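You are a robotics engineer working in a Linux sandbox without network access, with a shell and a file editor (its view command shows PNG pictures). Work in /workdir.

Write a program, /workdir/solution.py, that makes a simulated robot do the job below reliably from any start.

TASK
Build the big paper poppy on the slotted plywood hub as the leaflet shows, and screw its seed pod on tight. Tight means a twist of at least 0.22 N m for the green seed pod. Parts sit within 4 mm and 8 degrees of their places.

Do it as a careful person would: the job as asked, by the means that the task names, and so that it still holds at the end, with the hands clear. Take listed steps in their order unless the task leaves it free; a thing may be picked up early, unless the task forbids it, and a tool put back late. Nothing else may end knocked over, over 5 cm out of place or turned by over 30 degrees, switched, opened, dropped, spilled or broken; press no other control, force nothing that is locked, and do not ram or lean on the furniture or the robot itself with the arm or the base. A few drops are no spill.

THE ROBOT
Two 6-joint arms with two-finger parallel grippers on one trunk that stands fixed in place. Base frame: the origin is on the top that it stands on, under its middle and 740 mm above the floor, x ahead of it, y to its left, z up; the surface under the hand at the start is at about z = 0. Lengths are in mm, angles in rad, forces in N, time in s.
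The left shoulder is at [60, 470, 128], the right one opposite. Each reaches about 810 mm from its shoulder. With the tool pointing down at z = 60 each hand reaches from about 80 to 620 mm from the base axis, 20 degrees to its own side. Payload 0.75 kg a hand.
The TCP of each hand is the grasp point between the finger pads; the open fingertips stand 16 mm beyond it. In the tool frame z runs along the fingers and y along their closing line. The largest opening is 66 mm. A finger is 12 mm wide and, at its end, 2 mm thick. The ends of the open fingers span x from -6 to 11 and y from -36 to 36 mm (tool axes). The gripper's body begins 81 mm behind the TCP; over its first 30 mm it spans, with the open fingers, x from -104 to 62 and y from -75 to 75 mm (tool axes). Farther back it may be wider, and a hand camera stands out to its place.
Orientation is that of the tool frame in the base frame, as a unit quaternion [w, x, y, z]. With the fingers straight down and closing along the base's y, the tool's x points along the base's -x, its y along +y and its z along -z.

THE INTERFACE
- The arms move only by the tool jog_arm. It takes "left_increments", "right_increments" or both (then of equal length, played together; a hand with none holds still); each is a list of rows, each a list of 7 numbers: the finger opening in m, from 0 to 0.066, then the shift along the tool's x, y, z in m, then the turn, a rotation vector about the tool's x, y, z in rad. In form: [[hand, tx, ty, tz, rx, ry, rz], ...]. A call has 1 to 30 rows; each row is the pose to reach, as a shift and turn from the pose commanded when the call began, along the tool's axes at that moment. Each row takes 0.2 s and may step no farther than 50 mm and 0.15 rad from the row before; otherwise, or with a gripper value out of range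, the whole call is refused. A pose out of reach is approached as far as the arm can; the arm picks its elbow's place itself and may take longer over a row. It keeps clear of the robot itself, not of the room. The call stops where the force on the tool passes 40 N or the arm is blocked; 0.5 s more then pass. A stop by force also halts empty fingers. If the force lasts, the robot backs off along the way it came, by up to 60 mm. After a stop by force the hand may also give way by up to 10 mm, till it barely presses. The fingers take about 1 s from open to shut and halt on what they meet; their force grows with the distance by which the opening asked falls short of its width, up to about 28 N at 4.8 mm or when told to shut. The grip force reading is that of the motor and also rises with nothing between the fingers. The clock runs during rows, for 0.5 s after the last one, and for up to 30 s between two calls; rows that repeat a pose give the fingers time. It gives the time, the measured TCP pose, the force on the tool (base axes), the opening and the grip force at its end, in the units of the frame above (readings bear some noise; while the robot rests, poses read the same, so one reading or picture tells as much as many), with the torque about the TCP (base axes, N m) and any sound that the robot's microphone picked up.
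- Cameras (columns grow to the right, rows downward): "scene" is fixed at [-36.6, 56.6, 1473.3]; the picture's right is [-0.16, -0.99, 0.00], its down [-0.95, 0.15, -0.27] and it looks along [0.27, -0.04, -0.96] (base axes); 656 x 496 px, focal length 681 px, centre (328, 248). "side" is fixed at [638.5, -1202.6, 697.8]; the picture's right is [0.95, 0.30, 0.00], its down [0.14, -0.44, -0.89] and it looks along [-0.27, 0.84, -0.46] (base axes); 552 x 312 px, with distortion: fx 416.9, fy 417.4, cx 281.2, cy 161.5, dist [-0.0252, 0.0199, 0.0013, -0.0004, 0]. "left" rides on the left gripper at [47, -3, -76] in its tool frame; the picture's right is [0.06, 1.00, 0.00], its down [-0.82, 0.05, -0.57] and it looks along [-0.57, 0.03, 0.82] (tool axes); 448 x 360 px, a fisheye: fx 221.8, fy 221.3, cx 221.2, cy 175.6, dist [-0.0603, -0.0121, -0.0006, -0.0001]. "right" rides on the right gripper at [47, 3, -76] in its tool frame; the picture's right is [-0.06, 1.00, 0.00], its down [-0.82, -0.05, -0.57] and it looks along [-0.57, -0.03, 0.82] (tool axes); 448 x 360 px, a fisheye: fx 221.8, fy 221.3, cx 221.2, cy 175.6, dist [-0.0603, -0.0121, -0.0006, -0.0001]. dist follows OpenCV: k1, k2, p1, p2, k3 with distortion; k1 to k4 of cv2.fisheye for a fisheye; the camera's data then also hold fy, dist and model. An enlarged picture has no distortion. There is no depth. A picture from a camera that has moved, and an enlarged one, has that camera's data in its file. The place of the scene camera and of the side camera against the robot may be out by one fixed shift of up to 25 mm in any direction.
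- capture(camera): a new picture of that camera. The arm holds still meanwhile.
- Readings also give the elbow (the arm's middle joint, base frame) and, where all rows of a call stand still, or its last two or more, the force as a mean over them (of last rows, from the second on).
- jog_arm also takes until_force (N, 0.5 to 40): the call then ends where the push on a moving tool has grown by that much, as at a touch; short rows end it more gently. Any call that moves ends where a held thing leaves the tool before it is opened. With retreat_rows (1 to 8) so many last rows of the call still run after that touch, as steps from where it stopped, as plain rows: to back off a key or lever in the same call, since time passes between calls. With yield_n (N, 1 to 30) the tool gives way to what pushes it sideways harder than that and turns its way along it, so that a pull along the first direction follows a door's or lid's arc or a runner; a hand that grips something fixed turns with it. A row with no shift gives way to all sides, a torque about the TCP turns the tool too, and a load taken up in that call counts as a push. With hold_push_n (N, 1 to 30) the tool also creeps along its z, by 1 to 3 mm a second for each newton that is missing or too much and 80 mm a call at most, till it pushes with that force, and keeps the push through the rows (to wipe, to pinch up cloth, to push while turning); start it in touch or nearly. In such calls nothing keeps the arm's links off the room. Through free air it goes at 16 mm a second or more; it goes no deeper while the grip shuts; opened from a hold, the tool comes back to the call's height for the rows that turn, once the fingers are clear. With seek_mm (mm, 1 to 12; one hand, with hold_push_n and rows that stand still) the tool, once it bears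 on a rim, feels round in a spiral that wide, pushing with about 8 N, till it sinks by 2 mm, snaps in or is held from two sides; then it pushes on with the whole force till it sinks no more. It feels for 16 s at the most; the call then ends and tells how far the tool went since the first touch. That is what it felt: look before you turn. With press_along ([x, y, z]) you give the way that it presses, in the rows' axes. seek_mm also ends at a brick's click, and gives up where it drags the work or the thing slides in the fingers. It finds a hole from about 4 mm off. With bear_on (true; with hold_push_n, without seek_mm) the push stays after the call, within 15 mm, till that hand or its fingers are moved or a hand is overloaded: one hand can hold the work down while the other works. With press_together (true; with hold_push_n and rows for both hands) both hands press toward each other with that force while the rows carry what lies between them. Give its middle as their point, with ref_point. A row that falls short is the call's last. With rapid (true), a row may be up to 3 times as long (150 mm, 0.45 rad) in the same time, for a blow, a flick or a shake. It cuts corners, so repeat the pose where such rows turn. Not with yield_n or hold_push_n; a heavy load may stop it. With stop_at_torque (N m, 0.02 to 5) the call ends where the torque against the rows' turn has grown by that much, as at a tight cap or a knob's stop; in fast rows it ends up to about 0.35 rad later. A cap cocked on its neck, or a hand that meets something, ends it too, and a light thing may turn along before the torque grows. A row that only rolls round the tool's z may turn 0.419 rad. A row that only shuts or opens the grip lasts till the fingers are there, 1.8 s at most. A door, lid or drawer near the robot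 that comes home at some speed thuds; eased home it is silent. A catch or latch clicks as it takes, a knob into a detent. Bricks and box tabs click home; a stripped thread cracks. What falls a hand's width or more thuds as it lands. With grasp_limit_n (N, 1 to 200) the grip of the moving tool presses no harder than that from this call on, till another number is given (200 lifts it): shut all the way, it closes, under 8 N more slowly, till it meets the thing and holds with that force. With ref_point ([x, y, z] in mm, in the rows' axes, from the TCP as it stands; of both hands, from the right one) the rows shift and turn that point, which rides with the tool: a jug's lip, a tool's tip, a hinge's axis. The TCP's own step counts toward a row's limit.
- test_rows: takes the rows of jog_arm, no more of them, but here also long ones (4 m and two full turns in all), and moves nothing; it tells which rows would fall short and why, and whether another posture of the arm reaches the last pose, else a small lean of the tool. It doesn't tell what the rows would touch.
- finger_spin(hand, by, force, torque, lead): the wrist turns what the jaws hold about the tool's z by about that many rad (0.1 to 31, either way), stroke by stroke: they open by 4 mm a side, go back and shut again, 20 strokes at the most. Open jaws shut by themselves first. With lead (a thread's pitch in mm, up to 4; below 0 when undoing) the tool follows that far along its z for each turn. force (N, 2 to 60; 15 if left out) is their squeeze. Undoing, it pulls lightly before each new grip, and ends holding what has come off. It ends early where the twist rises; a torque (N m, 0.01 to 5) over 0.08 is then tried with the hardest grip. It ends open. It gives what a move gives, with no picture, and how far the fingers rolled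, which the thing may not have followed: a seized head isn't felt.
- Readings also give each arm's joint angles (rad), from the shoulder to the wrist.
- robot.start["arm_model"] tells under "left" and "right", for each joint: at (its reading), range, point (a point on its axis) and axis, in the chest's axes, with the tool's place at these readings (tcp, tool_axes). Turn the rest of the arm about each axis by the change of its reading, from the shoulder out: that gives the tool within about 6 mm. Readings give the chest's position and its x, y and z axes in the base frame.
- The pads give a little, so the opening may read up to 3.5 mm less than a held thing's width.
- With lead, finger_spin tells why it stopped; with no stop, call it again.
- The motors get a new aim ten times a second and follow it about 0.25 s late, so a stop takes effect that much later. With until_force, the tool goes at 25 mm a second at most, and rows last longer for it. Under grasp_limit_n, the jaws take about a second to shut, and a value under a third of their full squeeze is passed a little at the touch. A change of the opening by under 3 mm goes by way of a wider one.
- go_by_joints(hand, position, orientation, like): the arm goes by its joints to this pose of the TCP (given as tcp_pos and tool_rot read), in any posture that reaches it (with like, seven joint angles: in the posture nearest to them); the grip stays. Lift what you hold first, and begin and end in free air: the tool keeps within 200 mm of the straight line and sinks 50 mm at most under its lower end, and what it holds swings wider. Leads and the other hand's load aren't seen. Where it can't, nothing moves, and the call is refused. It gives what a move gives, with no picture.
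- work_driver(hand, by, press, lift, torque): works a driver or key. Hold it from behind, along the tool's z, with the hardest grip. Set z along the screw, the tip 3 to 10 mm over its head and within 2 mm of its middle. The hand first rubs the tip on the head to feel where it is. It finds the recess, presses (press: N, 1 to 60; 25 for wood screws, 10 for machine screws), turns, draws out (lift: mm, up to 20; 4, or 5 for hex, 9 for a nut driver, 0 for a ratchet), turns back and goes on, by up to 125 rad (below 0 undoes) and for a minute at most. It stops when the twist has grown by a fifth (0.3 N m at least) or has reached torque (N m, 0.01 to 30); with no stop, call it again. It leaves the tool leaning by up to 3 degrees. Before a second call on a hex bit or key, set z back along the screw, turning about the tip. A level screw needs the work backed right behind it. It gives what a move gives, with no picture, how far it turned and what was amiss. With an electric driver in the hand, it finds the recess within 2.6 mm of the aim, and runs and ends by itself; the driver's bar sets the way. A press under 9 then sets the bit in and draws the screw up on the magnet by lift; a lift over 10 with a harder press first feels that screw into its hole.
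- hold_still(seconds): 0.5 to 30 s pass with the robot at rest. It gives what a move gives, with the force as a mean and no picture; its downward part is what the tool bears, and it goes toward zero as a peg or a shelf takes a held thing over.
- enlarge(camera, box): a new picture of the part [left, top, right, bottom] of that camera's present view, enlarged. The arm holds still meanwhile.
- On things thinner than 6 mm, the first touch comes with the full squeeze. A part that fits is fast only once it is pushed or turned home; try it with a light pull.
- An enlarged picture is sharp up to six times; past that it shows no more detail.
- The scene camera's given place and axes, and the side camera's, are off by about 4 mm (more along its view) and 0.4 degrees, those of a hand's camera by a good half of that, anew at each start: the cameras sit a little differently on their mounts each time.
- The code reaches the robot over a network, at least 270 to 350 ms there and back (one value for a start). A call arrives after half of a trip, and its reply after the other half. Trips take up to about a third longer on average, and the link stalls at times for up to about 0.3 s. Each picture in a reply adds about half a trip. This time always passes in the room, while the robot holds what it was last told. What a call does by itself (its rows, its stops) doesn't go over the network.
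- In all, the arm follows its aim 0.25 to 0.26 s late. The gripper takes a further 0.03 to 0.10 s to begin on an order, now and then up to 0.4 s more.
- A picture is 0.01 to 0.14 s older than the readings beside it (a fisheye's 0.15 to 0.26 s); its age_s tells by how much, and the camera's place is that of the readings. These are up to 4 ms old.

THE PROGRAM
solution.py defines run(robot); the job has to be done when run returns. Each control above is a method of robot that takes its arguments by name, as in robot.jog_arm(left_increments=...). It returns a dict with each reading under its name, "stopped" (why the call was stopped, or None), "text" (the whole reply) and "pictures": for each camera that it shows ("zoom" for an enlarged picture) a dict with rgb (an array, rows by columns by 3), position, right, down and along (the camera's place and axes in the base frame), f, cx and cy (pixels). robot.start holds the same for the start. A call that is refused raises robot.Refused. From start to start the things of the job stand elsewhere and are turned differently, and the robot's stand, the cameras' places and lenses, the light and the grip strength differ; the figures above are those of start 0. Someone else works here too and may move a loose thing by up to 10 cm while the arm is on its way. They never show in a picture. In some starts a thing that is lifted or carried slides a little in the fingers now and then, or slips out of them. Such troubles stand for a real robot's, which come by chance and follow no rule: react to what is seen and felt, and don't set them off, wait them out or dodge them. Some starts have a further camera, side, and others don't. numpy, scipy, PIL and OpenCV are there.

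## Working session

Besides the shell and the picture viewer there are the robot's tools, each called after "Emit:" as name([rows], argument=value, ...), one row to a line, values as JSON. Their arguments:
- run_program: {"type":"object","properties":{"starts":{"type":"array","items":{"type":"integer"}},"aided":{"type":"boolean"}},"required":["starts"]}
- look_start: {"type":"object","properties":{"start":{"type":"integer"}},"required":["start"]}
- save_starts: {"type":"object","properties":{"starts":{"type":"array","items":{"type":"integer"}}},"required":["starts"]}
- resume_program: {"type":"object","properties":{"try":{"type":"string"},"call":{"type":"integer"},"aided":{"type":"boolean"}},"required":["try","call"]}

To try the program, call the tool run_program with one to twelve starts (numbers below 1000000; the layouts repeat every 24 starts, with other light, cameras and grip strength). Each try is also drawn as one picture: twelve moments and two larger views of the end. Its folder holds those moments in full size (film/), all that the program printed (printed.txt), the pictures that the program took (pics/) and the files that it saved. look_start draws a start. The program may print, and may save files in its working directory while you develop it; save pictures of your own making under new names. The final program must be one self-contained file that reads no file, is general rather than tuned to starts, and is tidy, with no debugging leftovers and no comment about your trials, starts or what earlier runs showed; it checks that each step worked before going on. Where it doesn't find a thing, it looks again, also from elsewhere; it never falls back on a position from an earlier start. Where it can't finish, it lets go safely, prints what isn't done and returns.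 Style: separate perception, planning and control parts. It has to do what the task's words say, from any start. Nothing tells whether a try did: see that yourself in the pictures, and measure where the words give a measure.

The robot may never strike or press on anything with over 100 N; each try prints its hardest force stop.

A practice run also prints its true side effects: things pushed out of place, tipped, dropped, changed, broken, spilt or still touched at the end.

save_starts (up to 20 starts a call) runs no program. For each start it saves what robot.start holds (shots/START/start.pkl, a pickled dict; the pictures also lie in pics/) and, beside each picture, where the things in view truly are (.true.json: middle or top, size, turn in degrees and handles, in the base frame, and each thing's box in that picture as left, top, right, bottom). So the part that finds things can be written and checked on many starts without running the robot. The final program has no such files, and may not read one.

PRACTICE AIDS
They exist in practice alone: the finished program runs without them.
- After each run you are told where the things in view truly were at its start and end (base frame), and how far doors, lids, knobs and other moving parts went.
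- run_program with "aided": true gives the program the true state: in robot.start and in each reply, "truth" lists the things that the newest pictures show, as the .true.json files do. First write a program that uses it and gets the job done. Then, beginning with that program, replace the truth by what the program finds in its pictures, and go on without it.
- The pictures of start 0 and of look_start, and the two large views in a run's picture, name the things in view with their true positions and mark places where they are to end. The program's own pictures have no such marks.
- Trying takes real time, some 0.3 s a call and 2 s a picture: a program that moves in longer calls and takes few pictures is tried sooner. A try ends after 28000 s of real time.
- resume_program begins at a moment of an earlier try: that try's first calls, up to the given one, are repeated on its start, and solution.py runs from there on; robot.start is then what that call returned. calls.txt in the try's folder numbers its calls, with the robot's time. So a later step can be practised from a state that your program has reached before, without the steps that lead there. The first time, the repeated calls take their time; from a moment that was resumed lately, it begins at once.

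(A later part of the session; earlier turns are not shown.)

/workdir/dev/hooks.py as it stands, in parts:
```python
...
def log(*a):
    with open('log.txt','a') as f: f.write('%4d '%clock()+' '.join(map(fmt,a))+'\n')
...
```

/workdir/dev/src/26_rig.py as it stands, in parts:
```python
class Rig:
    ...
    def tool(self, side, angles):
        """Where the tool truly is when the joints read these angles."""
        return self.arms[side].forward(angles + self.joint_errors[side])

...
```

```bash
cd /workdir/dev; cat src/30_planning.py
```

```text
# ======================================================================================
# Planning: grasps, free room, routes, the site of the flower and the next move
# ======================================================================================

# A grasp is the tool's pose in a part's frame, with the fingers' opening before and on the part.
Grasp = namedtuple("Grasp", "cost tool opening width fits")
# A move takes a part to a goal pose: a place on the hub or, with place None, a spot on the table.
Move = namedtuple("Move", "cost side part grasp goal place")

HOVER = 40.0
PARKED = {"left": np.array([1.8, -0.3, 2.0, 0, 1.44, 0]), "right": np.array([-1.8, -0.3, 2.0, 0, 1.44, 0])}


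def pinch(height, lean, yaw=0.0):
    """The tool's pose with the pads centred at some height on a part's axis."""
    return frame(rot_z(yaw) @ rot_y(-lean) @ DOWN, (0, 0, height)) @ shift(-PAD_X, 0, -12)


def petal_grasps():
    """By the peg's head. With the blade away from the camera the peg's foot is in view, as fitting needs."""
    return ([Grasp(((lean - 12) / 25) ** 2, pinch(26, lean * DEG), 30, 15, True) for lean in range(-12, 61, 8)]
            + [Grasp(0.5 + ((lean - 20) / 30) ** 2, pinch(26, -lean * DEG, np.pi), 30, 15, False) for lean in range(-4, 61, 16)])


def round_grasps(height, opening, width, cost=0.0):
    return [Grasp(cost + (lean / 22) ** 2, pinch(height + abs(lean) / 12, lean * DEG, yaw * DEG), opening, width, True)
            for lean in (0, -10, 10, -20, 20, -30) for yaw in range(0, 360, 20)]


GRASPS = {kind: sorted(grasps, key=lambda grasp: grasp.cost) for kind, grasps in {
    "large": petal_grasps(), "small": petal_grasps(), "ring": round_grasps(7.5, WIDE_OPEN, 54),
    "pod": round_grasps(13, 50, 32), "hub": round_grasps(30, 40, 23) + round_grasps(48, 24, 7, 1.0)}.items()}

CLOUDS = {**{kind: np.r_[blade.surface(), block((*-PEG_HALF, 0), (*PEG_HALF, PEG_HEIGHT), 7)] for kind, blade in BLADES.items()},
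          "ring": np.r_[drum(RING_RADIUS + 1, 0, RING_TOP, 36), circle(15, RING_TOP, 12)],
          "pod": np.r_[drum(POD_RADIUS, 0, POD_TOP), circle(POD_RADIUS, 15)]}
DISC_CLOUD = np.concatenate([circle(HUB_RADIUS, 0, 60)] + [circle(r, HUB_TOP, int(r)) for r in (68, 58, 48, 38, 28, 18)])
POST_CLOUD = np.concatenate([circle(BOSS_RADIUS, z) for z in (26, 32, BOSS_TOP)] + [circle(STUD_RADIUS, z, 8) for z in (46, 53, STUD_TOP)])
ROBOT_CLOUD = np.concatenate(
    [circle(POLE_RADIUS, z, 12) for z in range(20, 560, 15)] + [drum(POLE_FOOT, 0, 20, 30)]
    + [circle(radius, z, int(radius / 2)) + (60, y, 0) for y in (470, -470)
       for radius, z in [(ARM_FOOT, 0), (ARM_FOOT, 15), (90, 15)] + [(62, z) for z in range(30, 180, 15)]])


def flower_cloud(fitted, post=True):
    return np.concatenate([DISC_CLOUD] + [POST_CLOUD] * post + [carry(PLACES[place][1], CLOUDS[PLACES[place][0]]) for place in fitted])


def fixture_cloud(world):
    clouds = [ROBOT_CLOUD]
    for board in world.boards:
        clouds.append(carry(board.pose, block((*np.negative(board.half), BOARD_TOP), (*board.half, BOARD_TOP), 9)))
        clouds += [socket + block((-SOCKET_HALF, -SOCKET_HALF, 7), (SOCKET_HALF, SOCKET_HALF, SOCKET_TOP - BOARD_TOP), 9) @ board.pose[:3, :3].T
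                   for socket in board.sockets()]
    if world.leaflet is not None:
        face = block((0, -LEAFLET_HALF, 0), (0, LEAFLET_HALF, LEAFLET_HEIGHT), 12)
        clouds.append(carry(world.leaflet, face + np.outer(face[:, 2] * np.tan(LEAFLET_LEAN) - 5, (1, 0, 0))))
    return np.concatenate(clouds)


def plan_gap(points, others, most=80.0):
    """The gap between two clouds as seen from above."""
    return min(cKDTree(others[:, :2]).query(points[:, :2], distance_upper_bound=most)[0].min(), most)


@lru_cache(maxsize=None)
def hand_shape(width, opening):
    """The centres and half sizes of boxes round one side of the hand, and the margin that each needs."""
    levels = np.array([FINGER_TIP, 12, 8, 3, -3, -11, -20, -30, -42, -72])
    shares = np.minimum((FINGER_TIP - levels) / 58, 1)
    fingers = [((-2 - 22 * upper, width / 2 + 5 * lower, top), (8.4 + 15.6 * upper, opening / 2 + 2 + 27 * upper, bottom))
               for bottom, top, lower, upper in zip(levels, levels[1:], shares, shares[1:])]
    boxes = np.r_[fingers, HAND_BOXES]
    return boxes.mean(1), (boxes[:, 1] - boxes[:, 0]) / 2, np.r_[1 + 3 * shares[1:], np.full(len(HAND_BOXES), 10.0)]


class Space:
    """Obstacles as points."""

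    def __init__(self, *clouds):
        self.points = np.concatenate(clouds)
        self.tree = cKDTree(self.points)

    def room_for(self, points, most=40.0):
        return min(self.tree.query(points, distance_upper_bound=most)[0].min(), most)

    def room(self, kinematics, angles, tool, width, opening, most=40.0):
        """How many mm the hand and the forearm have to spare."""
        _, elbow, wrist = kinematics.joints_at(angles)
        room = self.room_for(np.linspace(elbow, wrist, 8), most + 45) - 45
        local = (self.points - tool[:3, 3]) @ tool[:3, :3]
        local[:, 1] = np.abs(local[:, 1])
        local = local[(local < np.add((63, 76, FINGER_TIP), most)).all(1) & (local[:, 0] > -124 - most)]
        if len(local):
            centres, halves, margins = hand_shape(round(width), round(opening))
            outside = np.maximum(np.abs(local[:, None] - centres) - halves, 0)
            room = min(room, (np.sqrt(np.square(outside).sum(-1).min(0)) - margins).min())
        return room


class Planner:
    """Decides what to do next and how to get there, from what is known of the world."""

    def __init__(self, rig, world):
        self.rig, self.world = rig, world
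        self.site = None
        self.failures = Counter()

    # ---- room and reach

    def cloud(self, part):
        return flower_cloud(self.world.fitted) if part.kind == "hub" else CLOUDS[part.kind]

    def space(self, *absent, extra=()):
        parts = [part for part in [self.world.hub] + self.world.loose if part is not None and part not in absent]
        return Space(fixture_cloud(self.world), *(carry(part.pose, self.cloud(part)) for part in parts), *extra)

    def strain(self, side, space, tools, width=WIDE_OPEN, opening=WIDE_OPEN):
        """A cost for how hard pressed an arm is at some poses; infinite where it can't take them."""
        kinematics = self.rig.arms[side]
        postures = [self.rig.angles_for(side, tool) for tool in tools]
        slack = min(map(kinematics.slack, postures))
        if slack < 0.04:
            return np.inf
        room = min(space.room(kinematics, angles, tool, width, opening, 8.0) for angles, tool in zip(postures, tools))
        return np.inf if room < 0 else max(0.35 - slack, 0) * 2 + max(6 - room, 0) / 10

    def strain_at(self, side, space, tool, grasp):
        return self.strain(side, space, (tool, shift(z=HOVER / 2) @ tool, shift(z=HOVER) @ tool), grasp.width, grasp.opening)

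    def viewpoint(self, side, point, reach, roll=0.0, lean=0.0):
        """Joint readings for a clear look at a point, as near as may be to a roll and an outward lean."""
        space, outward = self.space(), point - self.rig.arms[side].shoulder
        bearing = rot_z(np.arctan2(outward[1], outward[0]))
        choices = itertools.product(np.arange(-0.3, 1.2, 0.1), np.arange(-2.8, 2.9, 0.4), (0, 40, 100, 200))
        for leaning, rolled, farther in sorted(choices, key=lambda c: abs(c[0] - lean) + 0.3 * abs(c[1] - roll) + c[2] / 200):
            tool = frame(bearing @ rot_y(-leaning) @ rot_z(-rolled) @ DOWN, point) @ shift(-10, 0, -reach - farther)
            angles = self.rig.angles_for(side, tool)
            if self.rig.arms[side].slack(angles) > 0.08 and space.room(self.rig.arms[side], angles, tool, WIDE_OPEN, WIDE_OPEN) > 25:
                return angles
        return None

    # ---- routes

    def raised(self, side, angles, height, farthest):
        """The posture with the tool lifted to some height and drawn in toward the shoulder."""
        kinematics, tool = self.rig.arms[side], self.rig.tool(side, angles)
        tool[2, 3] = max(tool[2, 3], height)
        outward = np.array([np.cos(angles[0]), np.sin(angles[0]), 0])
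        tool[:3, 3] -= outward * max((tool[:3, 3] - kinematics.shoulder) @ outward - farthest, 0)
        for _ in range(20):
            lifted = self.rig.angles_for(side, tool)
            if lifted[2] - kinematics.crank > 0.2:
                break
            tool[:3, 3] -= 8 * outward
        lifted[5] = angles[5] + wrap(lifted[5] - angles[5])
        return np.clip(lifted, kinematics.low + 0.03, kinematics.high - 0.03)

    def route(self, side, start, goal, width, opening, load=None, grip=None):
        """Joint readings to pass through; load is the part in the hand and grip its pose in the tool's axes."""
        space, kinematics = self.space(load), self.rig.arms[side]
        carried = None if load is None else carry(grip, self.cloud(load)[::3])

        def room(angles):
            tool = self.rig.tool(side, angles)
            spare = min(space.room(kinematics, angles, tool, width, opening, 25.0), tool[2, 3] - 30)
            if carried is None:
                return spare
            points = carry(tool, carried)
            return min(spare, space.room_for(points, 25.0), points[:, 2].min())

        def tightest(points, enough):
            least = np.inf
            for first, second in zip(points, points[1:]):
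                for angles in np.linspace(first, second, int((np.abs(second - first) * (30, 30, 25, 12, 12, 8)).max()) + 2):
                    least = min(least, room(angles))
                    if least < enough:
                        return least
            return least

        wanted, best = min(22, room(start) - 1.5, room(goal) - 1.5), (-np.inf, None)
        for farthest, height in itertools.product((900, 380), (0, 100, 130, 170, 220, 280)):
            points = [start, self.raised(side, start, height, 900), self.raised(side, start, height, farthest),
                      self.raised(side, goal, height, farthest), self.raised(side, goal, height, 900), goal]
            least = tightest(points, best[0])
            if least > best[0]:
                best = (least, points)
            if least >= wanted:
                break
        return [second for first, second in zip(best[1], best[1][1:]) if np.abs(second - first).max() > 1e-3] or [goal]

    # ---- moves

    def picks(self, part, space):
        """Yields the (cost, side, grasp) triples by which a part can be taken."""
        sides = [side for side in SIDES if np.linalg.norm(part.pose[:3, 3] - self.rig.arms[side].shoulder) < 790]
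        for grasp, side in itertools.product(GRASPS[part.kind], sides):
            strain = self.strain_at(side, space, part.pose @ grasp.tool, grasp)
            if np.isfinite(strain):
                yield grasp.cost + strain + 0.7 * self.failures[side, part, id(grasp)], side, grasp

    def picks_now(self, part):
        """All ways to take a part as things stand, the cheapest first."""
        own = flower_cloud(self.world.fitted, post=False) if part.kind == "hub" else CLOUDS[part.kind]
        beyond_grip = own[np.hypot(own[:, 0], own[:, 1]) > (16 if part.kind in (*BLADES, "hub") else 40)]
        return sorted(self.picks(part, self.space(part, extra=[carry(part.pose, beyond_grip)])), key=lambda entry: entry[0])

    def cheapest(self, part, picks, goals, space, limit=np.inf):
        """The best move out of some picks and some (cost, pose, place) goals, if one costs less than limit."""
        best = None
        for pick_cost, side, grasp in picks:
            for goal_cost, goal, place in goals:
                cost = pick_cost + goal_cost
                if cost < limit - 0.05 and (grasp.fits or place is None):
                    cost += self.strain_at(side, space, goal @ grasp.tool, grasp)
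                    if cost < limit:
                        best, limit = Move(cost, side, part, grasp, goal, place), cost
        return best

    def fitting_goals(self, kind, hub):
        turns = [np.eye(4)] if kind in BLADES else headings((0, 0, 0), 360, 30)
        return [(0.3 * self.failures[place], hub @ PLACES[place][1] @ turn, place)
                for place in self.world.open_places(kind) for turn in turns]

    def fitting(self, part, picks):
        """The best move that takes a part straight to a place where it covers no other."""
        goals = self.fitting_goals(part.kind, self.world.hub.pose)
        others = [carry(other.pose, CLOUDS[other.kind]) for other in self.world.loose if other is not part]
        if others and part.kind in BLADES:
            gaps = [plan_gap(carry(goal, CLOUDS[part.kind]), np.concatenate(others)) for _, goal, _ in goals]
            goals = [(cost + 8 / gap, goal, place) for (cost, goal, place), gap in zip(goals, gaps) if gap > 6]
        return self.cheapest(part, picks, goals, self.space(part))

    def free_ground(self, points):
        """How far points are from anything that isn't bare table or a loose part."""
        depth = cv2.distanceTransform(self.world.ground.astype(np.uint8), cv2.DIST_L2, 3) * World.PITCH
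        cells = np.rint((points[..., :2] - World.LOW) / World.PITCH).astype(int)
        inside = ((cells >= 0) & (cells < depth.shape[::-1])).all(-1)
        return np.where(inside, depth[cells[..., 1] * inside, cells[..., 0] * inside], 0)

    def flower_before(self, kind, site):
        """The cloud of the flower as it will stand when the last part of some kind has its turn."""
        return carry(site, flower_cloud(self.world.fitted if kind == "large" else self.world.fitted | set(range(8))))

    def spots(self, part):
        """(cost, pose) pairs at which a part can lie clear of everything and of the flower to be, the best first."""
        if part.kind in BLADES:
            turns = [BLADES[part.kind].lying(yaw) for yaw in np.arange(0, 360, 20) * DEG]
            turns = [shift(*-carry(turn, BLADES[part.kind].middle / 2)[:2]) @ turn for turn in turns]
        else:
            turns = [np.eye(4)]
        grid = block((0, -640, 0), (560, 640, 0), 20)
        flower = carry(self.site, np.r_[flower_cloud(range(8)), flower_cloud(range(8)) * 1.06])
        taken = cKDTree(self.space(part, extra=[flower]).points[:, :2])
        grid = grid[(self.free_ground(grid) > 30) & (taken.query(grid[:, :2])[0] > 40)]
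        found = []
        for turn in turns:
            points = grid[:, None] + carry(turn, CLOUDS[part.kind][::5])
            gaps = np.minimum(taken.query(points[..., :2], distance_upper_bound=45)[0], self.free_ground(points) + 5).min(1)
            found += [((45 - min(gap, 45)) / 30 + np.linalg.norm(spot - self.site[:3, 3]) / 1500, shift(*spot) @ turn)
                      for gap, spot in zip(gaps, grid) if gap > 17]
        return sorted(found, key=lambda entry: entry[0])

    def setting_aside(self, part, picks, must_help=False):
        """A move to a spot on the table; if may be, to one from which the part can be fitted straight away."""
        if not picks:
            return None
        now, then = self.space(part), self.space(part, self.world.hub, extra=[self.flower_before(part.kind, self.site)])
        at_site = self.space(part, self.world.hub)
        fitters = [(cost, side, grasp) for side in SIDES for grasp in GRASPS[part.kind][:24] if grasp.fits
                   for cost in [min(self.strain_at(side, at_site, goal @ grasp.tool, grasp) + grasp.cost
                                    for _, goal, _ in self.fitting_goals(part.kind, self.site)[::1 if part.kind in BLADES else 3])]
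                   if np.isfinite(cost)]
        fitters.sort(key=lambda entry: entry[0])
        best, limit = None, np.inf
        for cost, spot in self.spots(part):
            if cost + picks[0][0] > limit - 0.3:
                break
            near = [side for side in SIDES if np.linalg.norm(spot[:3, 3] - self.rig.arms[side].shoulder) < 720]
            onward = self.cheapest(part, [entry for entry in fitters if entry[1] in near], [(0, spot, None)], then, limit - cost)
            if onward or not must_help:
                goals = [(cost + (onward.cost if onward else 4), spot, None)]
                move = self.cheapest(part, [entry for entry in picks[:30] if entry[1] in near], goals, now, limit)
                best, limit = (move, move.cost) if move else (best, limit)
        return best

    # ---- the flower's site

    def in_the_way(self, site):
        """The loose parts that a flower at some site would cover or shut in before their turn."""
        least, hardest = (6, 4.0) if site is self.world.hub.pose else (16, 2.0)

        def hindered(part):
            flower = self.flower_before(part.kind, site)
            gap = plan_gap(carry(part.pose, CLOUDS[part.kind]), flower)
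            if gap < least or gap >= 80:
                return gap < least
            space = self.space(part, self.world.hub, extra=[flower, flower + (0, 0, 8)])
            return not any(cost < hardest for cost, _, _ in self.picks(part, space))
        return list(filter(hindered, self.world.loose))

    def builders(self, site):
        """For each kind still to be fitted, the arms that could fit it anywhere on a hub at this site."""
        space = Space(fixture_cloud(self.world))
        able = {}
        for kind in {PLACES[place][0] for place in self.world.open_places()}:
            goals = self.fitting_goals(kind, site)
            grasp = GRASPS[kind][0]
            able[kind] = [side for side in SIDES
                          if (all if kind in BLADES else any)(np.isfinite(self.strain_at(side, space, goal @ grasp.tool, grasp))
                                                              for _, goal, _ in goals)]
        return able

    def choose_site(self):
        """Where to build: the fewest extra moves, with room and reach to spare. Gives the hub's move too."""
        world, hub = self.world, self.world.hub
        pickers = {part: {side for _, side, grasp in self.picks_now(part) if grasp.fits and grasp.cost < 1} for part in world.loose}
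        fixtures = Space(fixture_cloud(world))
        uprights = Space(fixtures.points[fixtures.points[:, 2] > SOCKET_TOP + 2])
        whole, picks = flower_cloud(range(8))[::3], None

        def relays(able):
            return sum(1.6 for part in world.loose if not pickers[part] & set(able(part.kind)))

        candidates = [(-1.2 - 0.3 * len(world.fitted), hub.pose)]
        if self.site is not None and distance(self.site, hub.pose) > 25:
            candidates.append((-0.3, self.site))
        grid = block((140, -330, 0), (500, 330, 0), 19)
        grid = grid[(self.free_ground(grid) > HUB_RADIUS + 10) & (fixtures.tree.query(grid + 10 * UP)[0] > HUB_RADIUS + 15)]
        candidates += [(0.0, frame(rot_z(heading(hub.pose)), spot)) for spot in grid]
        estimates = []
        for cost, pose in candidates:
            spans = {side: np.linalg.norm((pose[:3, 3] - self.rig.arms[side].shoulder)[:2]) for side in SIDES}
            within = [side for side in SIDES if 280 < spans[side] < 590]
            if within:
                cost += max(0, max(spans[side] for side in within) - 545) / 80
                near = sum(np.linalg.norm(carry(part.pose, CLOUDS[part.kind].mean(0))[:2] - pose[:2, 3]) < 165
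                           for part in world.loose if part.kind != "large")
                estimates.append((cost + relays(lambda kind: within) + near, cost, pose))
        best = (np.inf, None, None)
        for estimate, base, pose in sorted(estimates, key=lambda entry: entry[0]):
            if estimate > best[0] - 0.1:
                break
            for turn in (0,) if base < -0.2 and (pose is hub.pose or pose is self.site) else (0, 15, -15, 30, -30, 45):
                site = pose @ frame(rot_z(turn * DEG))
                room = min(2.5 * fixtures.room_for(carry(site, whole)), uprights.room_for(carry(site, whole), 45.0))
                cost = base + abs(turn) / 300 + (45 - room) / 20
                if room < (6 if pose is hub.pose else 22) or cost + estimate - base - 1.5 > best[0]:
                    continue
                able = self.builders(site)
                cost += relays(able.get) if all(able.values()) else np.inf
                cost += len(self.in_the_way(site)) if cost < best[0] else 0
                if cost < best[0]:
                    picks = self.picks_now(hub) if picks is None and pose is not hub.pose else picks
                    move = None if pose is hub.pose else self.cheapest(hub, picks, [(0, site, None)], fixtures)
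                    if move or pose is hub.pose:
                        best = (cost, site, move)
        return best[1:]

    def next_move(self):
        """The next thing to do, or None if there is no way on."""
        world = self.world
        self.site, hub_move = self.choose_site()
        if self.site is None:
            return None
        kind = PLACES[world.open_places()[0]][0]
        by_nearness = sorted(world.loose, key=lambda part: distance(part.pose, self.site))
        due = [part for part in by_nearness if part.kind == kind]
        blockers = self.in_the_way(self.site)
        attempts = itertools.chain(
            (self.setting_aside(part, self.picks_now(part)) for part in by_nearness if part in blockers and (hub_move or part not in due)),
            [hub_move] if hub_move else (self.fitting(part, self.picks_now(part)) for part in sorted(due, key=lambda part: self.failures[part])),
            (self.setting_aside(part, self.picks_now(part), True) for part in due))
        return next(filter(None, attempts), None)

    def onward(self, move, grip):
        """The move planned anew for the way the part has come to sit in the hand; grip is its pose in the tool's axes."""
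        tool = inverse(grip)
        lowest_tip = carry(tool, finger_hull(move.grasp.width, 1)[:4])[:, 2].min()
        fits = move.grasp.fits and (move.part.kind not in BLADES or lowest_tip > HUB_TOP - SLOT_FLOOR + 0.5)
        picks = [(0.0, move.side, move.grasp._replace(tool=tool, fits=fits))]
        if move.place is not None:
            return self.fitting(move.part, picks) or self.setting_aside(move.part, picks)
        same = self.cheapest(move.part, picks, [(0, move.goal, None)], self.space(move.part))
        return same or (None if move.part.kind == "hub" else self.setting_aside(move.part, picks))
```

```bash
cd /workdir/runs/021_start7; wc log.txt; grep -v "f[0-9][0-9][0-9]_" log.txt | cut -c1-230 | head -170
```

```text
  789 15143 78746 log.txt
   2 STEP call 2 fitted []
   2    robot: None left joints allow a turn about the tool's z of: [2.967, -2.967]
   9    robot: None right joints allow a turn about the tool's z of: [2.967, -2.967]
  17 SURVEY 1 missing [] hub [396.0 58.0 0.0 | yaw 7.5 tilt 0.0]
  17    robot: None left joints allow a turn about the tool's z of: [2.967, -2.967]
  27    robot: None left joints allow a turn about the tool's z of: [1.745, -4.189]
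  30    robot: None left joints allow a turn about the tool's z of: [4.189, -1.745]
  35    robot: None left joints allow a turn about the tool's z of: [1.047, -4.887]
  42    robot: None left joints allow a turn about the tool's z of: [0.524, -5.411]
  44 CAL [394.0 66.8 0.0 | yaw 6.7 tilt 0.0] 1.15 [-0.0, 0.4, -0.3, 3.0, -0.4, -2.8] [-0.0, -0.0, -0.0, -0.0, 0.0, 0.0] T[385.0 59.0 0.0 | yaw -174.0 tilt 0.0]
  44    robot: None left joints allow a turn about the tool's z of: [2.094, -4.014]
  50    robot: None left joints allow a turn about the tool's z of: [2.967, -2.967]
  55    robot: None right joints allow a turn about the tool's z of: [2.967, -2.967]
  62    robot: None right joints allow a turn about the tool's z of: [2.967, -2.967]
  64    robot: None right joints allow a turn about the tool's z of: [1.745, -4.189]
  68    robot: None right joints allow a turn about the tool's z of: [4.189, -1.745]
  73    robot: None right joints allow a turn about the tool's z of: [1.047, -4.887]
  80    robot: None right joints allow a turn about the tool's z of: [0.524, -5.411]
  81 CAL [387.4 61.5 0.0 | yaw 5.8 tilt 0.0] 1.15 [-1.0, 0.4, -0.3, 3.0, -0.4, -2.9] [-0.7, -0.1, -0.1, 1.9, 0.1, 2.8] T[385.0 59.0 0.0 | yaw -174.0 tilt 0.0]
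  81    robot: None right joints allow a turn about the tool's z of: [2.443, -3.491]
  89    robot: None right joints allow a turn about the tool's z of: [2.967, -2.967]
  93 STEP call 33 fitted []
  93 SURVEY 2 missing [] hub [387.4 61.5 0.0 | yaw 5.8 tilt 0.0]
  93 PLAN right ring [175.7 14.0 0.0 | yaw 0.0 tilt 0.0]->None [173.8 -285.5 0.0 | yaw 0.0 tilt 0.0] cost 0.2 lean 0
  93    robot: None right joints allow a turn about the tool's z of: [2.094, -3.84]
 105    robot: None right joints allow a turn about the tool's z of: [1.92, -4.189]
 108   inspected [177.9 14.7 1.0 | yaw 0.0 tilt 0.0] T[176.0 12.0 0.0 | yaw -5.0 tilt 0.0]
 108 PLAN right ring [177.9 14.7 1.0 | yaw 0.0 tilt 0.0]->None [173.8 -285.5 0.0 | yaw 0.0 tilt 0.0] cost 0.2 lean 0
 108    robot: None right joints allow a turn about the tool's z of: [1.745, -4.189]
 111    robot: None right joints allow a turn about the tool's z of: [1.745, -4.189]
 112    robot: None right joints allow a turn about the tool's z of: [1.745, -4.189]
 114    robot: None right joints allow a turn about the tool's z of: [1.745, -4.189]
 116   close_in [1.8, -0.6, -1.8] [-0.5, -0.8, 0.1]
 116    robot: None right joints allow a turn about the tool's z of: [1.745, -4.189]
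 118   sink [180.9 15.3 20.3 | yaw 180.0 tilt 179.8] [-0.1  0.7  1.7]
 118    robot: None right joints allow a turn about the tool's z of: [1.745, -4.189]
 119   gap 56.60 29.80
 119    robot: None right joints allow a turn about the tool's z of: [1.745, -4.189]
 121   onward (None, array([ 174., -286.])) grip (0.2 -1.3 0.0 deg, 0.80 0.36 -1.47 mm)
 121    robot: None right joints allow a turn about the tool's z of: [2.094, -3.84]
 124    robot: None right joints allow a turn about the tool's z of: [2.094, -3.84]
 127    robot: None right joints allow a turn about the tool's z of: [2.094, -3.84]
 129    robot: None right joints allow a turn about the tool's z of: [2.094, -3.84]
 131   close_in [-0.9, -1.2, -2.8] [0.9, -0.5, 1.1]
 131    robot: None right joints allow a turn about the tool's z of: [2.094, -3.84]
 132   sink [178.1 -285.5 20.6 | yaw 180.0 tilt 178.8] [-0.4 -1.3  6.2]
 132   let go  [-0.4 -1.3  6.2]
 132    robot: None right joints allow a turn about the tool's z of: [2.094, -3.84]
 134    robot: None right joints allow a turn about the tool's z of: [2.094, -3.84]
 136 STEP call 54 fitted []
 136    robot: None right joints allow a turn about the tool's z of: [2.967, -2.967]
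 142 SURVEY 3 missing [] hub [387.4 61.5 0.0 | yaw 5.8 tilt 0.0]
 142 PLAN left hub [387.4 61.5 0.0 | yaw 5.8 tilt 0.0]->None [253.7 28.3 0.0 | yaw 5.8 tilt 0.0] cost 0.1 lean 0
 142    robot: None left joints allow a turn about the tool's z of: [3.665, -2.269]
 150    robot: None left joints allow a turn about the tool's z of: [3.665, -2.269]
 151   inspected [388.4 60.7 -0.6 | yaw 5.9 tilt 0.0] T[385.0 59.0 0.0 | yaw -174.0 tilt 0.0]
 151 PLAN left hub [388.4 60.7 -0.6 | yaw 5.9 tilt 0.0]->None [253.7 28.3 0.0 | yaw 5.8 tilt 0.0] cost 0.1 lean 0
 151    robot: None left joints allow a turn about the tool's z of: [4.014, -2.094]
 153    robot: None left joints allow a turn about the tool's z of: [4.014, -2.094]
 155    robot: None left joints allow a turn about the tool's z of: [3.84, -2.094]
 157    robot: None left joints allow a turn about the tool's z of: [4.014, -2.094]
 159   close_in [1.1, 1.8, -1.6] [-0.5, 0.3, 1.4]
 159    robot: None left joints allow a turn about the tool's z of: [4.014, -2.094]
 161   sink [391.5 61.4 40.3 | yaw -174.1 tilt 179.8] [ 0.4 -1.3  0.9]
 161    robot: None left joints allow a turn about the tool's z of: [4.014, -2.094]
 162   gap 23.10 29.90
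 162    robot: None left joints allow a turn about the tool's z of: [4.014, -2.094]
 164   onward (None, array([254.,  28.])) grip (-0.5 -0.3 -0.2 deg, 0.43 -0.27 2.27 mm)
 164    robot: None left joints allow a turn about the tool's z of: [4.189, -1.745]
 166    robot: None left joints allow a turn about the tool's z of: [4.189, -1.745]
 167    robot: None left joints allow a turn about the tool's z of: [4.189, -1.745]
 169    robot: None left joints allow a turn about the tool's z of: [4.189, -1.745]
 171   close_in [3.1, -3.3, 9.9] [1.6, -0.4, 4.8]
 171    robot: stopped in row 6 (left hand): the force on the tool passed its limit at 43 N (th left joints allow a turn about the tool's z of: [4.189, -1.745] / stops so far: 1, the hardest at 43 N / stopped in row 6 (left hand):
 173    robot: None stops so far: 1, the hardest at 43 N
 174 PRINT Setback: the left arm stopped: stopped in row 6 (left hand): the force on the tool passed its limit at 43 N (the readings are from after the stop); the commanded pose is now the measured one
 174    robot: None left joints allow a turn about the tool's z of: [4.189, -1.745] / stops so far: 1, the hardest at 43 N
 175    robot: None left joints allow a turn about the tool's z of: [4.189, -1.745] / stops so far: 1, the hardest at 43 N
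 177 STEP call 76 fitted []
 177    robot: None left joints allow a turn about the tool's z of: [3.142, -2.967] / stops so far: 1, the hardest at 43 N
 184    robot: None left joints allow a turn about the tool's z of: [2.967, -2.967] / stops so far: 1, the hardest at 43 N
 186    robot: None stops so far: 1, the hardest at 43 N
 187 SURVEY 4 missing [] hub [250.0 28.0 0.0 | yaw 7.5 tilt 0.0]
 187 PLAN left large [149.5 211.3 2.2 | yaw 168.0 tilt 22.0]->0 [301.6 34.8 4.0 | yaw 7.5 tilt 0.0] cost 0.3 lean 12
 187    robot: None left joints allow a turn about the tool's z of: [1.745, -4.189] / stops so far: 1, the hardest at 43 N
 193    robot: None left joints allow a turn about the tool's z of: [1.047, -5.061] / stops so far: 1, the hardest at 43 N
 197   inspected [155.4 206.9 2.3 | yaw 166.4 tilt 22.2] T[152.8 205.6 1.2 | yaw 167.0 tilt 22.0]
 197 PLAN left large [155.4 206.9 2.3 | yaw 166.4 tilt 22.2]->0 [301.6 34.8 4.0 | yaw 7.5 tilt 0.0] cost 0.3 lean 12
 197    robot: None left joints allow a turn about the tool's z of: [1.047, -4.887] / stops so far: 1, the hardest at 43 N
 200    robot: None left joints allow a turn about the tool's z of: [1.047, -4.887] / stops so far: 1, the hardest at 43 N
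 202    robot: None left joints allow a turn about the tool's z of: [1.047, -4.887] / stops so far: 1, the hardest at 43 N
 204   close_in [-0.5, -0.6, -0.8]
 204    robot: None left joints allow a turn about the tool's z of: [1.047, -4.887] / stops so far: 1, the hardest at 43 N
 206   sink [141.1 210.4 35.8 | yaw -14.1 tilt 170.0] [-1.  -0.2  2.4]
 206    robot: None left joints allow a turn about the tool's z of: [1.047, -4.887] / stops so far: 1, the hardest at 43 N
 207   gap 14.90 30.10
 207    robot: None left joints allow a turn about the tool's z of: [1.047, -4.887] / stops so far: 1, the hardest at 43 N
 209   onward (0, array([302.,  35.])) grip (0.1 0.1 0.2 deg, -0.05 0.14 0.39 mm)
 209    robot: None left joints allow a turn about the tool's z of: [4.014, -2.094] / stops so far: 1, the hardest at 43 N
 216    robot: None left joints allow a turn about the tool's z of: [4.363, -1.745] / stops so far: 1, the hardest at 43 N
 218   offset [-2.7  2.8 31.3] kin [-2.9  2.1 31.8]
 218    robot: None left joints allow a turn about the tool's z of: [4.189, -1.745] / stops so far: 1, the hardest at 43 N
 221    robot: None left joints allow a turn about the tool's z of: [4.189, -1.745] / stops so far: 1, the hardest at 43 N
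 223    robot: None left joints allow a turn about the tool's z of: [4.189, -1.745] / stops so far: 1, the hardest at 43 N
 225   close_in [0.2, -1.6, 0.7] [0.3, 0.1, -0.7]
 225   offset [ 0.6  0.6 19.6] kin [-0.1 -0.3 19. ]
 225    robot: None left joints allow a turn about the tool's z of: [4.189, -1.745] / stops so far: 1, the hardest at 43 N
 227   close_in [-0.2, -0.5, -0.3]
 227   offset [ 0.7  0.3 20.5] kin [-0.1 -0.1 19.8]
 227    robot: None left joints allow a turn about the tool's z of: [4.189, -1.745] / stops so far: 1, the hardest at 43 N
 230   sink [ 0.6 -0.3 11.4] [-1.5  0.3  4.8]
 230    robot: None left joints allow a turn about the tool's z of: [4.189, -1.745] / stops so far: 1, the hardest at 43 N
 231    robot: None left joints allow a turn about the tool's z of: [4.189, -1.745] / stops so far: 1, the hardest at 43 N
 233   bear_down [ 0.4  0.  -0.8] [-1.5  1.6 11.7]
 233    robot: None left joints allow a turn about the tool's z of: [4.189, -1.745] / stops so far: 1, the hardest at 43 N
 234   bear_down [ 1.   0.2 -0.7] [ 0.   0.  12.8]
 234   let go [ 1.   0.2 -0.7] [ 0.   0.  12.8]
 234    robot: None left joints allow a turn about the tool's z of: [4.189, -1.745] / stops so far: 1, the hardest at 43 N
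 236    robot: None left joints allow a turn about the tool's z of: [4.189, -1.745] / stops so far: 1, the hardest at 43 N
 238 confirm 0 (0.4 3.8 -0.1 deg, -0.04 0.24 1.04 mm) sh1.00/44
 238 STEP call 109 fitted ['0']
 238    robot: None left joints allow a turn about the tool's z of: [3.142, -2.793] / stops so far: 1, the hardest at 43 N
 245    robot: None left joints allow a turn about the tool's z of: [2.967, -2.967] / stops so far: 1, the hardest at 43 N
 247    robot: None stops so far: 1, the hardest at 43 N
 248 SURVEY 5 missing [] hub [252.6 26.9 0.1 | yaw 6.0 tilt 0.0]
 248 PLAN left large [464.5 202.0 12.0 | yaw 93.0 tilt 5.0]->2 [247.1 78.6 4.1 | yaw 96.0 tilt 0.0] cost 0.5 lean 4
 248    robot: None left joints allow a turn about the tool's z of: [4.887, -1.047] / stops so far: 1, the hardest at 43 N
 255   inspected [469.1 199.3 14.8 | yaw 91.5 tilt 6.9] T[467.9 197.2 12.2 | yaw 92.0 tilt 5.0]
 255 PLAN left large [469.1 199.3 14.8 | yaw 91.5 tilt 6.9]->2 [247.1 78.6 4.1 | yaw 96.0 tilt 0.0] cost 0.5 lean 4
 255    robot: None left joints allow a turn about the tool's z of: [5.061, -0.873] / stops so far: 1, the hardest at 43 N
 257    robot: None left joints allow a turn about the tool's z of: [5.061, -0.873] / stops so far: 1, the hardest at 43 N
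 260    robot: None left joints allow a turn about the tool's z of: [5.061, -0.873] / stops so far: 1, the hardest at 43 N
 262    robot: None left joints allow a turn about the tool's z of: [5.061, -0.873] / stops so far: 1, the hardest at 43 N
 264    robot: None left joints allow a turn about the tool's z of: [5.061, -0.873] / stops so far: 1, the hardest at 43 N
 266   close_in [1.0, -0.0, -2.6] [1.7, -0.4, 2.4] [-0.3, 1.0, -0.8]
 266    robot: None left joints allow a turn about the tool's z of: [5.061, -0.873] / stops so far: 1, the hardest at 43 N
 268   sink [470.4 205.5 54.5 | yaw -88.3 tilt 175.7] [ 0.6 -0.5  1.3]
 268    robot: None left joints allow a turn about the tool's z of: [5.061, -0.873] / stops so far: 1, the hardest at 43 N
 269   gap 15.00 30.10
 269    robot: None left joints allow a turn about the tool's z of: [5.061, -0.873] / stops so far: 1, the hardest at 43 N
 271   onward (2, array([247.,  79.])) grip (-0.3 -4.7 -0.5 deg, 2.92 -0.21 -8.93 mm)
 271    robot: None left joints allow a turn about the tool's z of: [5.76, -0.175] / stops so far: 1, the hardest at 43 N
 274   offset [-0.3  0.6 40.5] kin [-1.4  0.3 41. ]
 274    robot: None left joints allow a turn about the tool's z of: [5.76, -0.175] / stops so far: 1, the hardest at 43 N
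 277    robot: None left joints allow a turn about the tool's z of: [5.76, -0.175] / stops so far: 1, the hardest at 43 N
 279    robot: None left joints allow a turn about the tool's z of: [5.76, -0.175] / stops so far: 1, the hardest at 43 N
 282   close_in [-0.7, -0.8, -0.6] [-0.1, 0.4, -0.3]
 282   offset [ 1.2 -0.  20.5] kin [ 0.4 -0.  19.3]
 282    robot: None left joints allow a turn about the tool's z of: [5.76, -0.175] / stops so far: 1, the hardest at 43 N
 284    robot: None left joints allow a turn about the tool's z of: [5.76, -0.175] / stops so far: 1, the hardest at 43 N
 286    robot: None left joints allow a turn about the tool's z of: [5.76, -0.175] / stops so far: 1, the hardest at 43 N
 288   close_in [-0.8, -1.4, 0.5] [0.8, 0.8, -0.7] [-0.4, 0.2, -0.1]
 288   offset [ 0.9  0.9 20.4] kin [ 0.3  0.3 20. ]
 288    robot: None left joints allow a turn about the tool's z of: [5.76, -0.175] / stops so far: 1, the hardest at 43 N
 291    robot: None left joints allow a turn about the tool's z of: [5.76, -0.175] / stops so far: 1, the hardest at 43 N
 293   close_in [0.6, 0.3, 0.1] [0.1, 0.4, 1.0]
 293   offset [ 1.2  0.3 21. ] kin [ 0.4 -0.  20.9]
 293    robot: None left joints allow a turn about the tool's z of: [5.76, -0.175] / stops so far: 1, the hardest at 43 N
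 295   sink [0.9 0.2 6.8] [-0.2 -0.1  2. ]
 295    robot: None left joints allow a turn about the tool's z of: [5.76, -0.175] / stops so far: 1, the hardest at 43 N
 297    robot: None left joints allow a turn about the tool's z of: [5.76, -0.175] / stops so far: 1, the hardest at 43 N
 298   bear_down [ 1.4  0.4 -2.3] [-0.3  2.1 12.3]
 298    robot: None left joints allow a turn about the tool's z of: [5.76, -0.175] / stops so far: 1, the hardest at 43 N
 300   bear_down [ 1.7  0.4 -2.3] [-0.3  1.4 15.2]
 300   let go [ 1.7  0.4 -2.3] [-0.3  1.4 15.2]
 300    robot: None left joints allow a turn about the tool's z of: [5.76, -0.175] / stops so far: 1, the hardest at 43 N
 301    robot: None left joints allow a turn about the tool's z of: [5.76, -0.175] / stops so far: 1, the hardest at 43 N
 303 confirm 2 (-0.6 3.6 0.0 deg, 0.44 0.09 -0.23 mm) sh0.85/39
 303 STEP call 147 fitted ['0', '2']
 303    robot: None left joints allow a turn about the tool's z of: [2.967, -2.967] / stops so far: 1, the hardest at 43 N
```

```bash
cd /workdir; cat > dev/lg.sh <<'E'
#!/bin/bash
# lg.sh run from to [all]
f=/workdir/runs/$1/log.txt
sed -E 's/(left|right) joints allow a turn about the tool.s z of: \[[^]]*\]( \/ )?//g; s/stops so far: [0-9]+, the hardest at [0-9]+ N( \/ )?//' $f | grep -vE "robot: None *$" | awk -v a=${2:-0} -v b=${3:-99999} '$1>=a && $1<=b' | { if [ -n "$4" ]; then cat; else grep -v " f[0-9][0-9][0-9]_"; fi; } | cut -c1-200
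E
chmod +x dev/lg.sh; dev/lg.sh 021_start7 303 780 | grep -vE "STEP|SURVEY|onward|gap|let go" | awk '!(/PLAN/ && seen[$3 $4 substr($0,index($0,"->"),6)]++)'; cat runs/021_start7/calls.txt | sed -n 62,76p | cut -c1-200
```

```text
 303 confirm 2 (-0.6 3.6 0.0 deg, 0.44 0.09 -0.23 mm) sh0.85/39
 311 PLAN left large [239.2 498.6 2.2 | yaw -12.0 tilt 22.0]->4 [200.4 22.7 4.2 | yaw -173.8 tilt 0.0] cost 0.5 lean 12
 316   inspected [240.8 492.0 1.1 | yaw -12.4 tilt 22.3] T[238.9 489.3 1.2 | yaw -12.0 tilt 22.0]
 325   close_in [1.7, -0.7, 1.3] [0.5, -0.4, 1.1]
 327   sink [255.8 489.1 36.6 | yaw 167.7 tilt 169.4] [ 0.1 -1.2  0.6]
 337   offset [ 4.4 -0.3  6.5] kin [ 3.2 -0.3  6. ]
 350   close_in [3.5, 0.7, 0.3] [-1.5, -1.5, 0.6] [-0.4, 1.0, -0.7] [-0.1, -1.3, -0.5] [-0.3, 0.8, -0.5]
 350   offset [ 1.  -0.8 20.5] kin [ 0.  -1.  19.6]
 355   close_in [0.1, -1.1, 1.6] [0.0, 0.6, -1.1]
 355   offset [ 0.6 -1.  19.3] kin [-0.  -0.4 18.7]
 365   close_in [-0.8, 1.0, 1.1] [0.9, -0.7, -0.7] [0.4, 0.6, 0.4] [-0.7, 0.0, -0.2] [0.7, -0.2, 0.3]
 365   offset [ 0.8  0.  20.7] kin [-0.7 -0.1 20.2]
 368   sink [-1.4  0.5  8.6] [ 0.3 -0.9  0.9]
 371   bear_down [ 0.4 -2.6 -7.5] [-0.4  0.3  5.7]
 372   bear_down [  2.4  -7.1 -17.3] [ 0.9 -0.9  3.1]
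 374   bear_down [  1.4  -7.4 -20.7] [ 0.7 -2.2 10.7]
 375   bear_down [  2.1  -7.1 -21. ] [ 1.1 -1.5 14.6]
 379 confirm 4 (-1.4 3.8 0.3 deg, 0.05 -0.32 0.90 mm) sh0.80/36
 390 PLAN left large [649.8 453.7 2.2 | yaw -174.0 tilt 22.0]->6 [255.6 -20.2 4.3 | yaw -84.0 tilt 0.0] cost 1.4 lean 4
 400   inspected [649.7 448.9 0.0 | yaw -173.7 tilt 21.9] T[647.0 446.2 1.2 | yaw -174.0 tilt 22.0]
 413   close_in [0.9, -0.4, 3.2] [-1.3, -0.5, 0.1] [1.2, -1.2, 0.2] [0.7, -0.3, 0.5]
 415   sink [631.9 447.1 34.1 | yaw 6.3 tilt 161.1] [1.9 0.2 1.8]
 423   offset [-0.9 -2.9 36.4] kin [ 0.4 -2.1 39. ]
 432   close_in [-1.3, 0.7, -0.7] [1.0, 0.3, -0.7] [-0.2, 0.2, 0.3]
 432   offset [ 0.2 -0.1 20.3] kin [-0.1 -0.  20.3]
 435   sink [-0.2  0.6  7.9] [-0.1 -1.1  2.1]
 437   bear_down [ 0.1  0.3 -2. ] [ 0.5  0.8 11.8]
 439   bear_down [ 0.1  0.3 -2. ] [-0.5  0.9 12.6]
 442 confirm 6 (-1.6 3.6 0.5 deg, -0.56 -0.20 1.72 mm) sh0.87/39
 454 PLAN right small [155.2 -92.9 3.9 | yaw -123.0 tilt 41.0]->3 [228.8 49.3 4.1 | yaw 141.0 tilt 0.0] cost 1.4 lean 20
 465   inspected [158.9 -89.9 2.6 | yaw -124.2 tilt 40.9] T[157.3 -93.2 3.3 | yaw -124.0 tilt 41.0]
 472   close_in [-0.4, -0.1, 0.1]
 473   sink [145.0 -111.4 31.9 | yaw 56.2 tilt 158.7] [0.6 1.3 1.2]
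 485   offset [-0.2 -2.  33.7] kin [-1.2 -1.8 34.7]
 492   close_in [-0.6, 0.3, -0.7] [0.4, -0.4, -0.9]
 492   offset [ 1.1 -0.5 18.5] kin [-0.1 -0.6 19.1]
 501   close_in [0.7, 0.0, 0.5] [-0.2, 0.8, 0.4] [-1.4, -0.3, -0.4] [-0.2, 0.4, -0.0]
 501   offset [ 1.2  0.2 19.4] kin [ 0.2  0.4 19.9]
 503   close_in [-0.1, -0.3, 0.7]
 503   offset [ 0.7 -0.2 20.3] kin [-0.1  0.2 20.7]
 506   sink [-0.3  0.3  8. ] [0.9 1.3 1.4]
 509   bear_down [-0.5  0.7  0.4] [-1.6 -2.7 13.7]
 512 confirm 1 (1.9 3.9 -0.1 deg, -0.08 0.22 1.52 mm) sh1.00/46
 533   inspected [515.4 -203.5 3.0 | yaw 136.9 tilt 27.4] T[514.0 -205.6 2.7 | yaw 136.0 tilt 28.0]
 543   close_in [-1.2, -1.2, 1.6] [0.9, -0.8, 0.1] [0.8, 0.6, 0.4]
 545   sink [502.3 -190.8 35.0 | yaw -44.3 tilt 164.4] [0.8 0.1 1.5]
 555   offset [-0.3  1.6 39.5] kin [ 0.1  2.1 41.5]
 569   close_in [-2.1, 0.6, -0.1] [1.4, -0.2, -2.1] [-1.5, -0.9, -1.6] [0.6, -0.0, 2.1] [0.1, 1.7, 0.9]
 569   offset [-1.   1.3 20.6] kin [-1.1  1.3 20.8]
 571   close_in [0.5, 0.0, -0.1]
 571   offset [ 0.6  0.4 19.5] kin [ 0.4  0.3 19.9]
 574   sink [ 0.2 -0.7  8.7] [0.8 1.1 1.8]
 576   bear_down [ 0.7 -1.5 -0.8] [-1.2 -2.5 12.7]
 578   bear_down [ 0.9 -1.6  0. ] [ 0.4  3.6 15.5]
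 581 confirm 7 (0.6 3.6 -0.1 deg, 0.19 -0.16 1.02 mm) sh0.92/45
 598   inspected [212.0 -372.9 4.0 | yaw -14.9 tilt 40.8] T[210.8 -375.1 3.3 | yaw -15.0 tilt 41.0]
 606   close_in [-0.8, -0.8, -0.3] [0.4, -0.5, -0.7]
 608   sink [236.1 -380.5 32.6 | yaw 164.7 tilt 151.3] [1.  0.7 1.3]
 618   offset [-3.3 -0.7 28.1] kin [-3.8  0.4 29.3]
 631   close_in [-1.5, -0.1, 1.9] [-0.5, -2.2, -2.9] [1.4, 2.2, 3.3] [-0.7, -1.2, -1.2] [-0.2, 0.9, 0.6]
 631   offset [ 1.  -2.2 20.2] kin [ 0.9 -0.6 20.4]
 634   close_in [0.2, -0.6, 0.0]
 634   offset [ 0.2 -0.9 19.9] kin [-0.6  0.3 20.1]
 637   close_in [0.2, -0.1, 0.4]
 637   offset [ 0.8 -0.9 20.2] kin [-0.4  0.2 20.4]
 639   sink [0.2 0.6 8.1] [0.4 0.  2.6]
 642   bear_down [0.2 0.5 0.6] [ 0.9  0.9 14.1]
 646 confirm 3 (-0.3 3.6 -0.5 deg, 0.17 0.04 0.66 mm) sh0.77/37
 658 PLAN right small [473.2 -464.7 3.9 | yaw 129.0 tilt 41.0]->5 [233.6 13.8 3.9 | yaw -129.4 tilt 0.0] cost 1.0 lean 12
 666   inspected [472.4 -461.4 4.3 | yaw 129.8 tilt 41.1] T[471.4 -462.9 3.3 | yaw 130.0 tilt 41.0]
 675   close_in [1.3, -0.6, -0.8] [0.8, -0.4, 0.6]
 677   sink [455.6 -441.7 31.2 | yaw -50.1 tilt 150.5] [0.7 0.5 1.6]
 689   close_in [-0.6, 1.7, -1.4]
 691   sink [119.5 -126.8 40.0 | yaw -0.5 tilt 169.6] [0.1 1.4 1.4]
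 714   inspected [138.5 -124.9 2.7 | yaw 179.8 tilt 41.5] T[137.3 -127.9 3.3 | yaw -179.0 tilt 41.0]
 723   close_in [-1.2, 1.4, 1.1] [0.3, 0.2, -0.7]
 725   sink [112.4 -125.1 30.1 | yaw 0.7 tilt 150.7] [-0.7  0.3  1.8]
 733   offset [-2.  -0.7 23.6] kin [-1.3  0.  24.9]
 746   close_in [0.7, -2.0, 1.0] [0.2, -2.0, 0.0] [0.6, 1.9, 1.1] [-0.8, -0.3, -0.7] [0.3, 0.2, -0.2]
 746   offset [-0.6 -0.7 19. ] kin [-0.3  0.3 19.4]
 757   close_in [-1.0, -0.3, -0.6] [1.2, 0.3, 0.5] [0.9, -0.4, -0.6] [-0.2, 0.9, 1.4] [-1.1, -0.1, -0.6]
 757   offset [-0.1 -1.5 19.7] kin [ 0.5 -0.7 19.5]
 764   close_in [-0.3, 1.1, 1.0] [-0.2, -1.0, -1.3] [0.1, -0.1, -0.1]
 764   offset [ 0.2 -0.8 19.5] kin [ 0.   0.1 19.8]
 767   sink [-0.6 -0.1  8.8] [1.  1.  2.1]
 770   bear_down [ 2.7  1.3 -6.6] [-0.1 -0.2  2.5]
 771   bear_down [ 3.1  1.4 -9.2] [1.1 2.3 8.9]
 772   bear_down [ 3.1  1.4 -9.2] [ 0.3  1.4 11.7]
 776 confirm 5 (-0.6 3.6 -0.1 deg, 0.38 -0.04 0.45 mm) sh0.96/47
62 154.2 s enlarge
63 155.5 s jog_arm
64 157.5 s jog_arm
65 159.7 s jog_arm
66 161.3 s jog_arm
67 162.4 s jog_arm
68 164.5 s jog_arm
69 166.2 s jog_arm
70 167.2 s jog_arm
71 169.2 s jog_arm
72 171.3 s jog_arm
73 173.5 s jog_arm
74 174.6 s go_by_joints
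75 175.9 s jog_arm
76 177.9 s jog_arm
```

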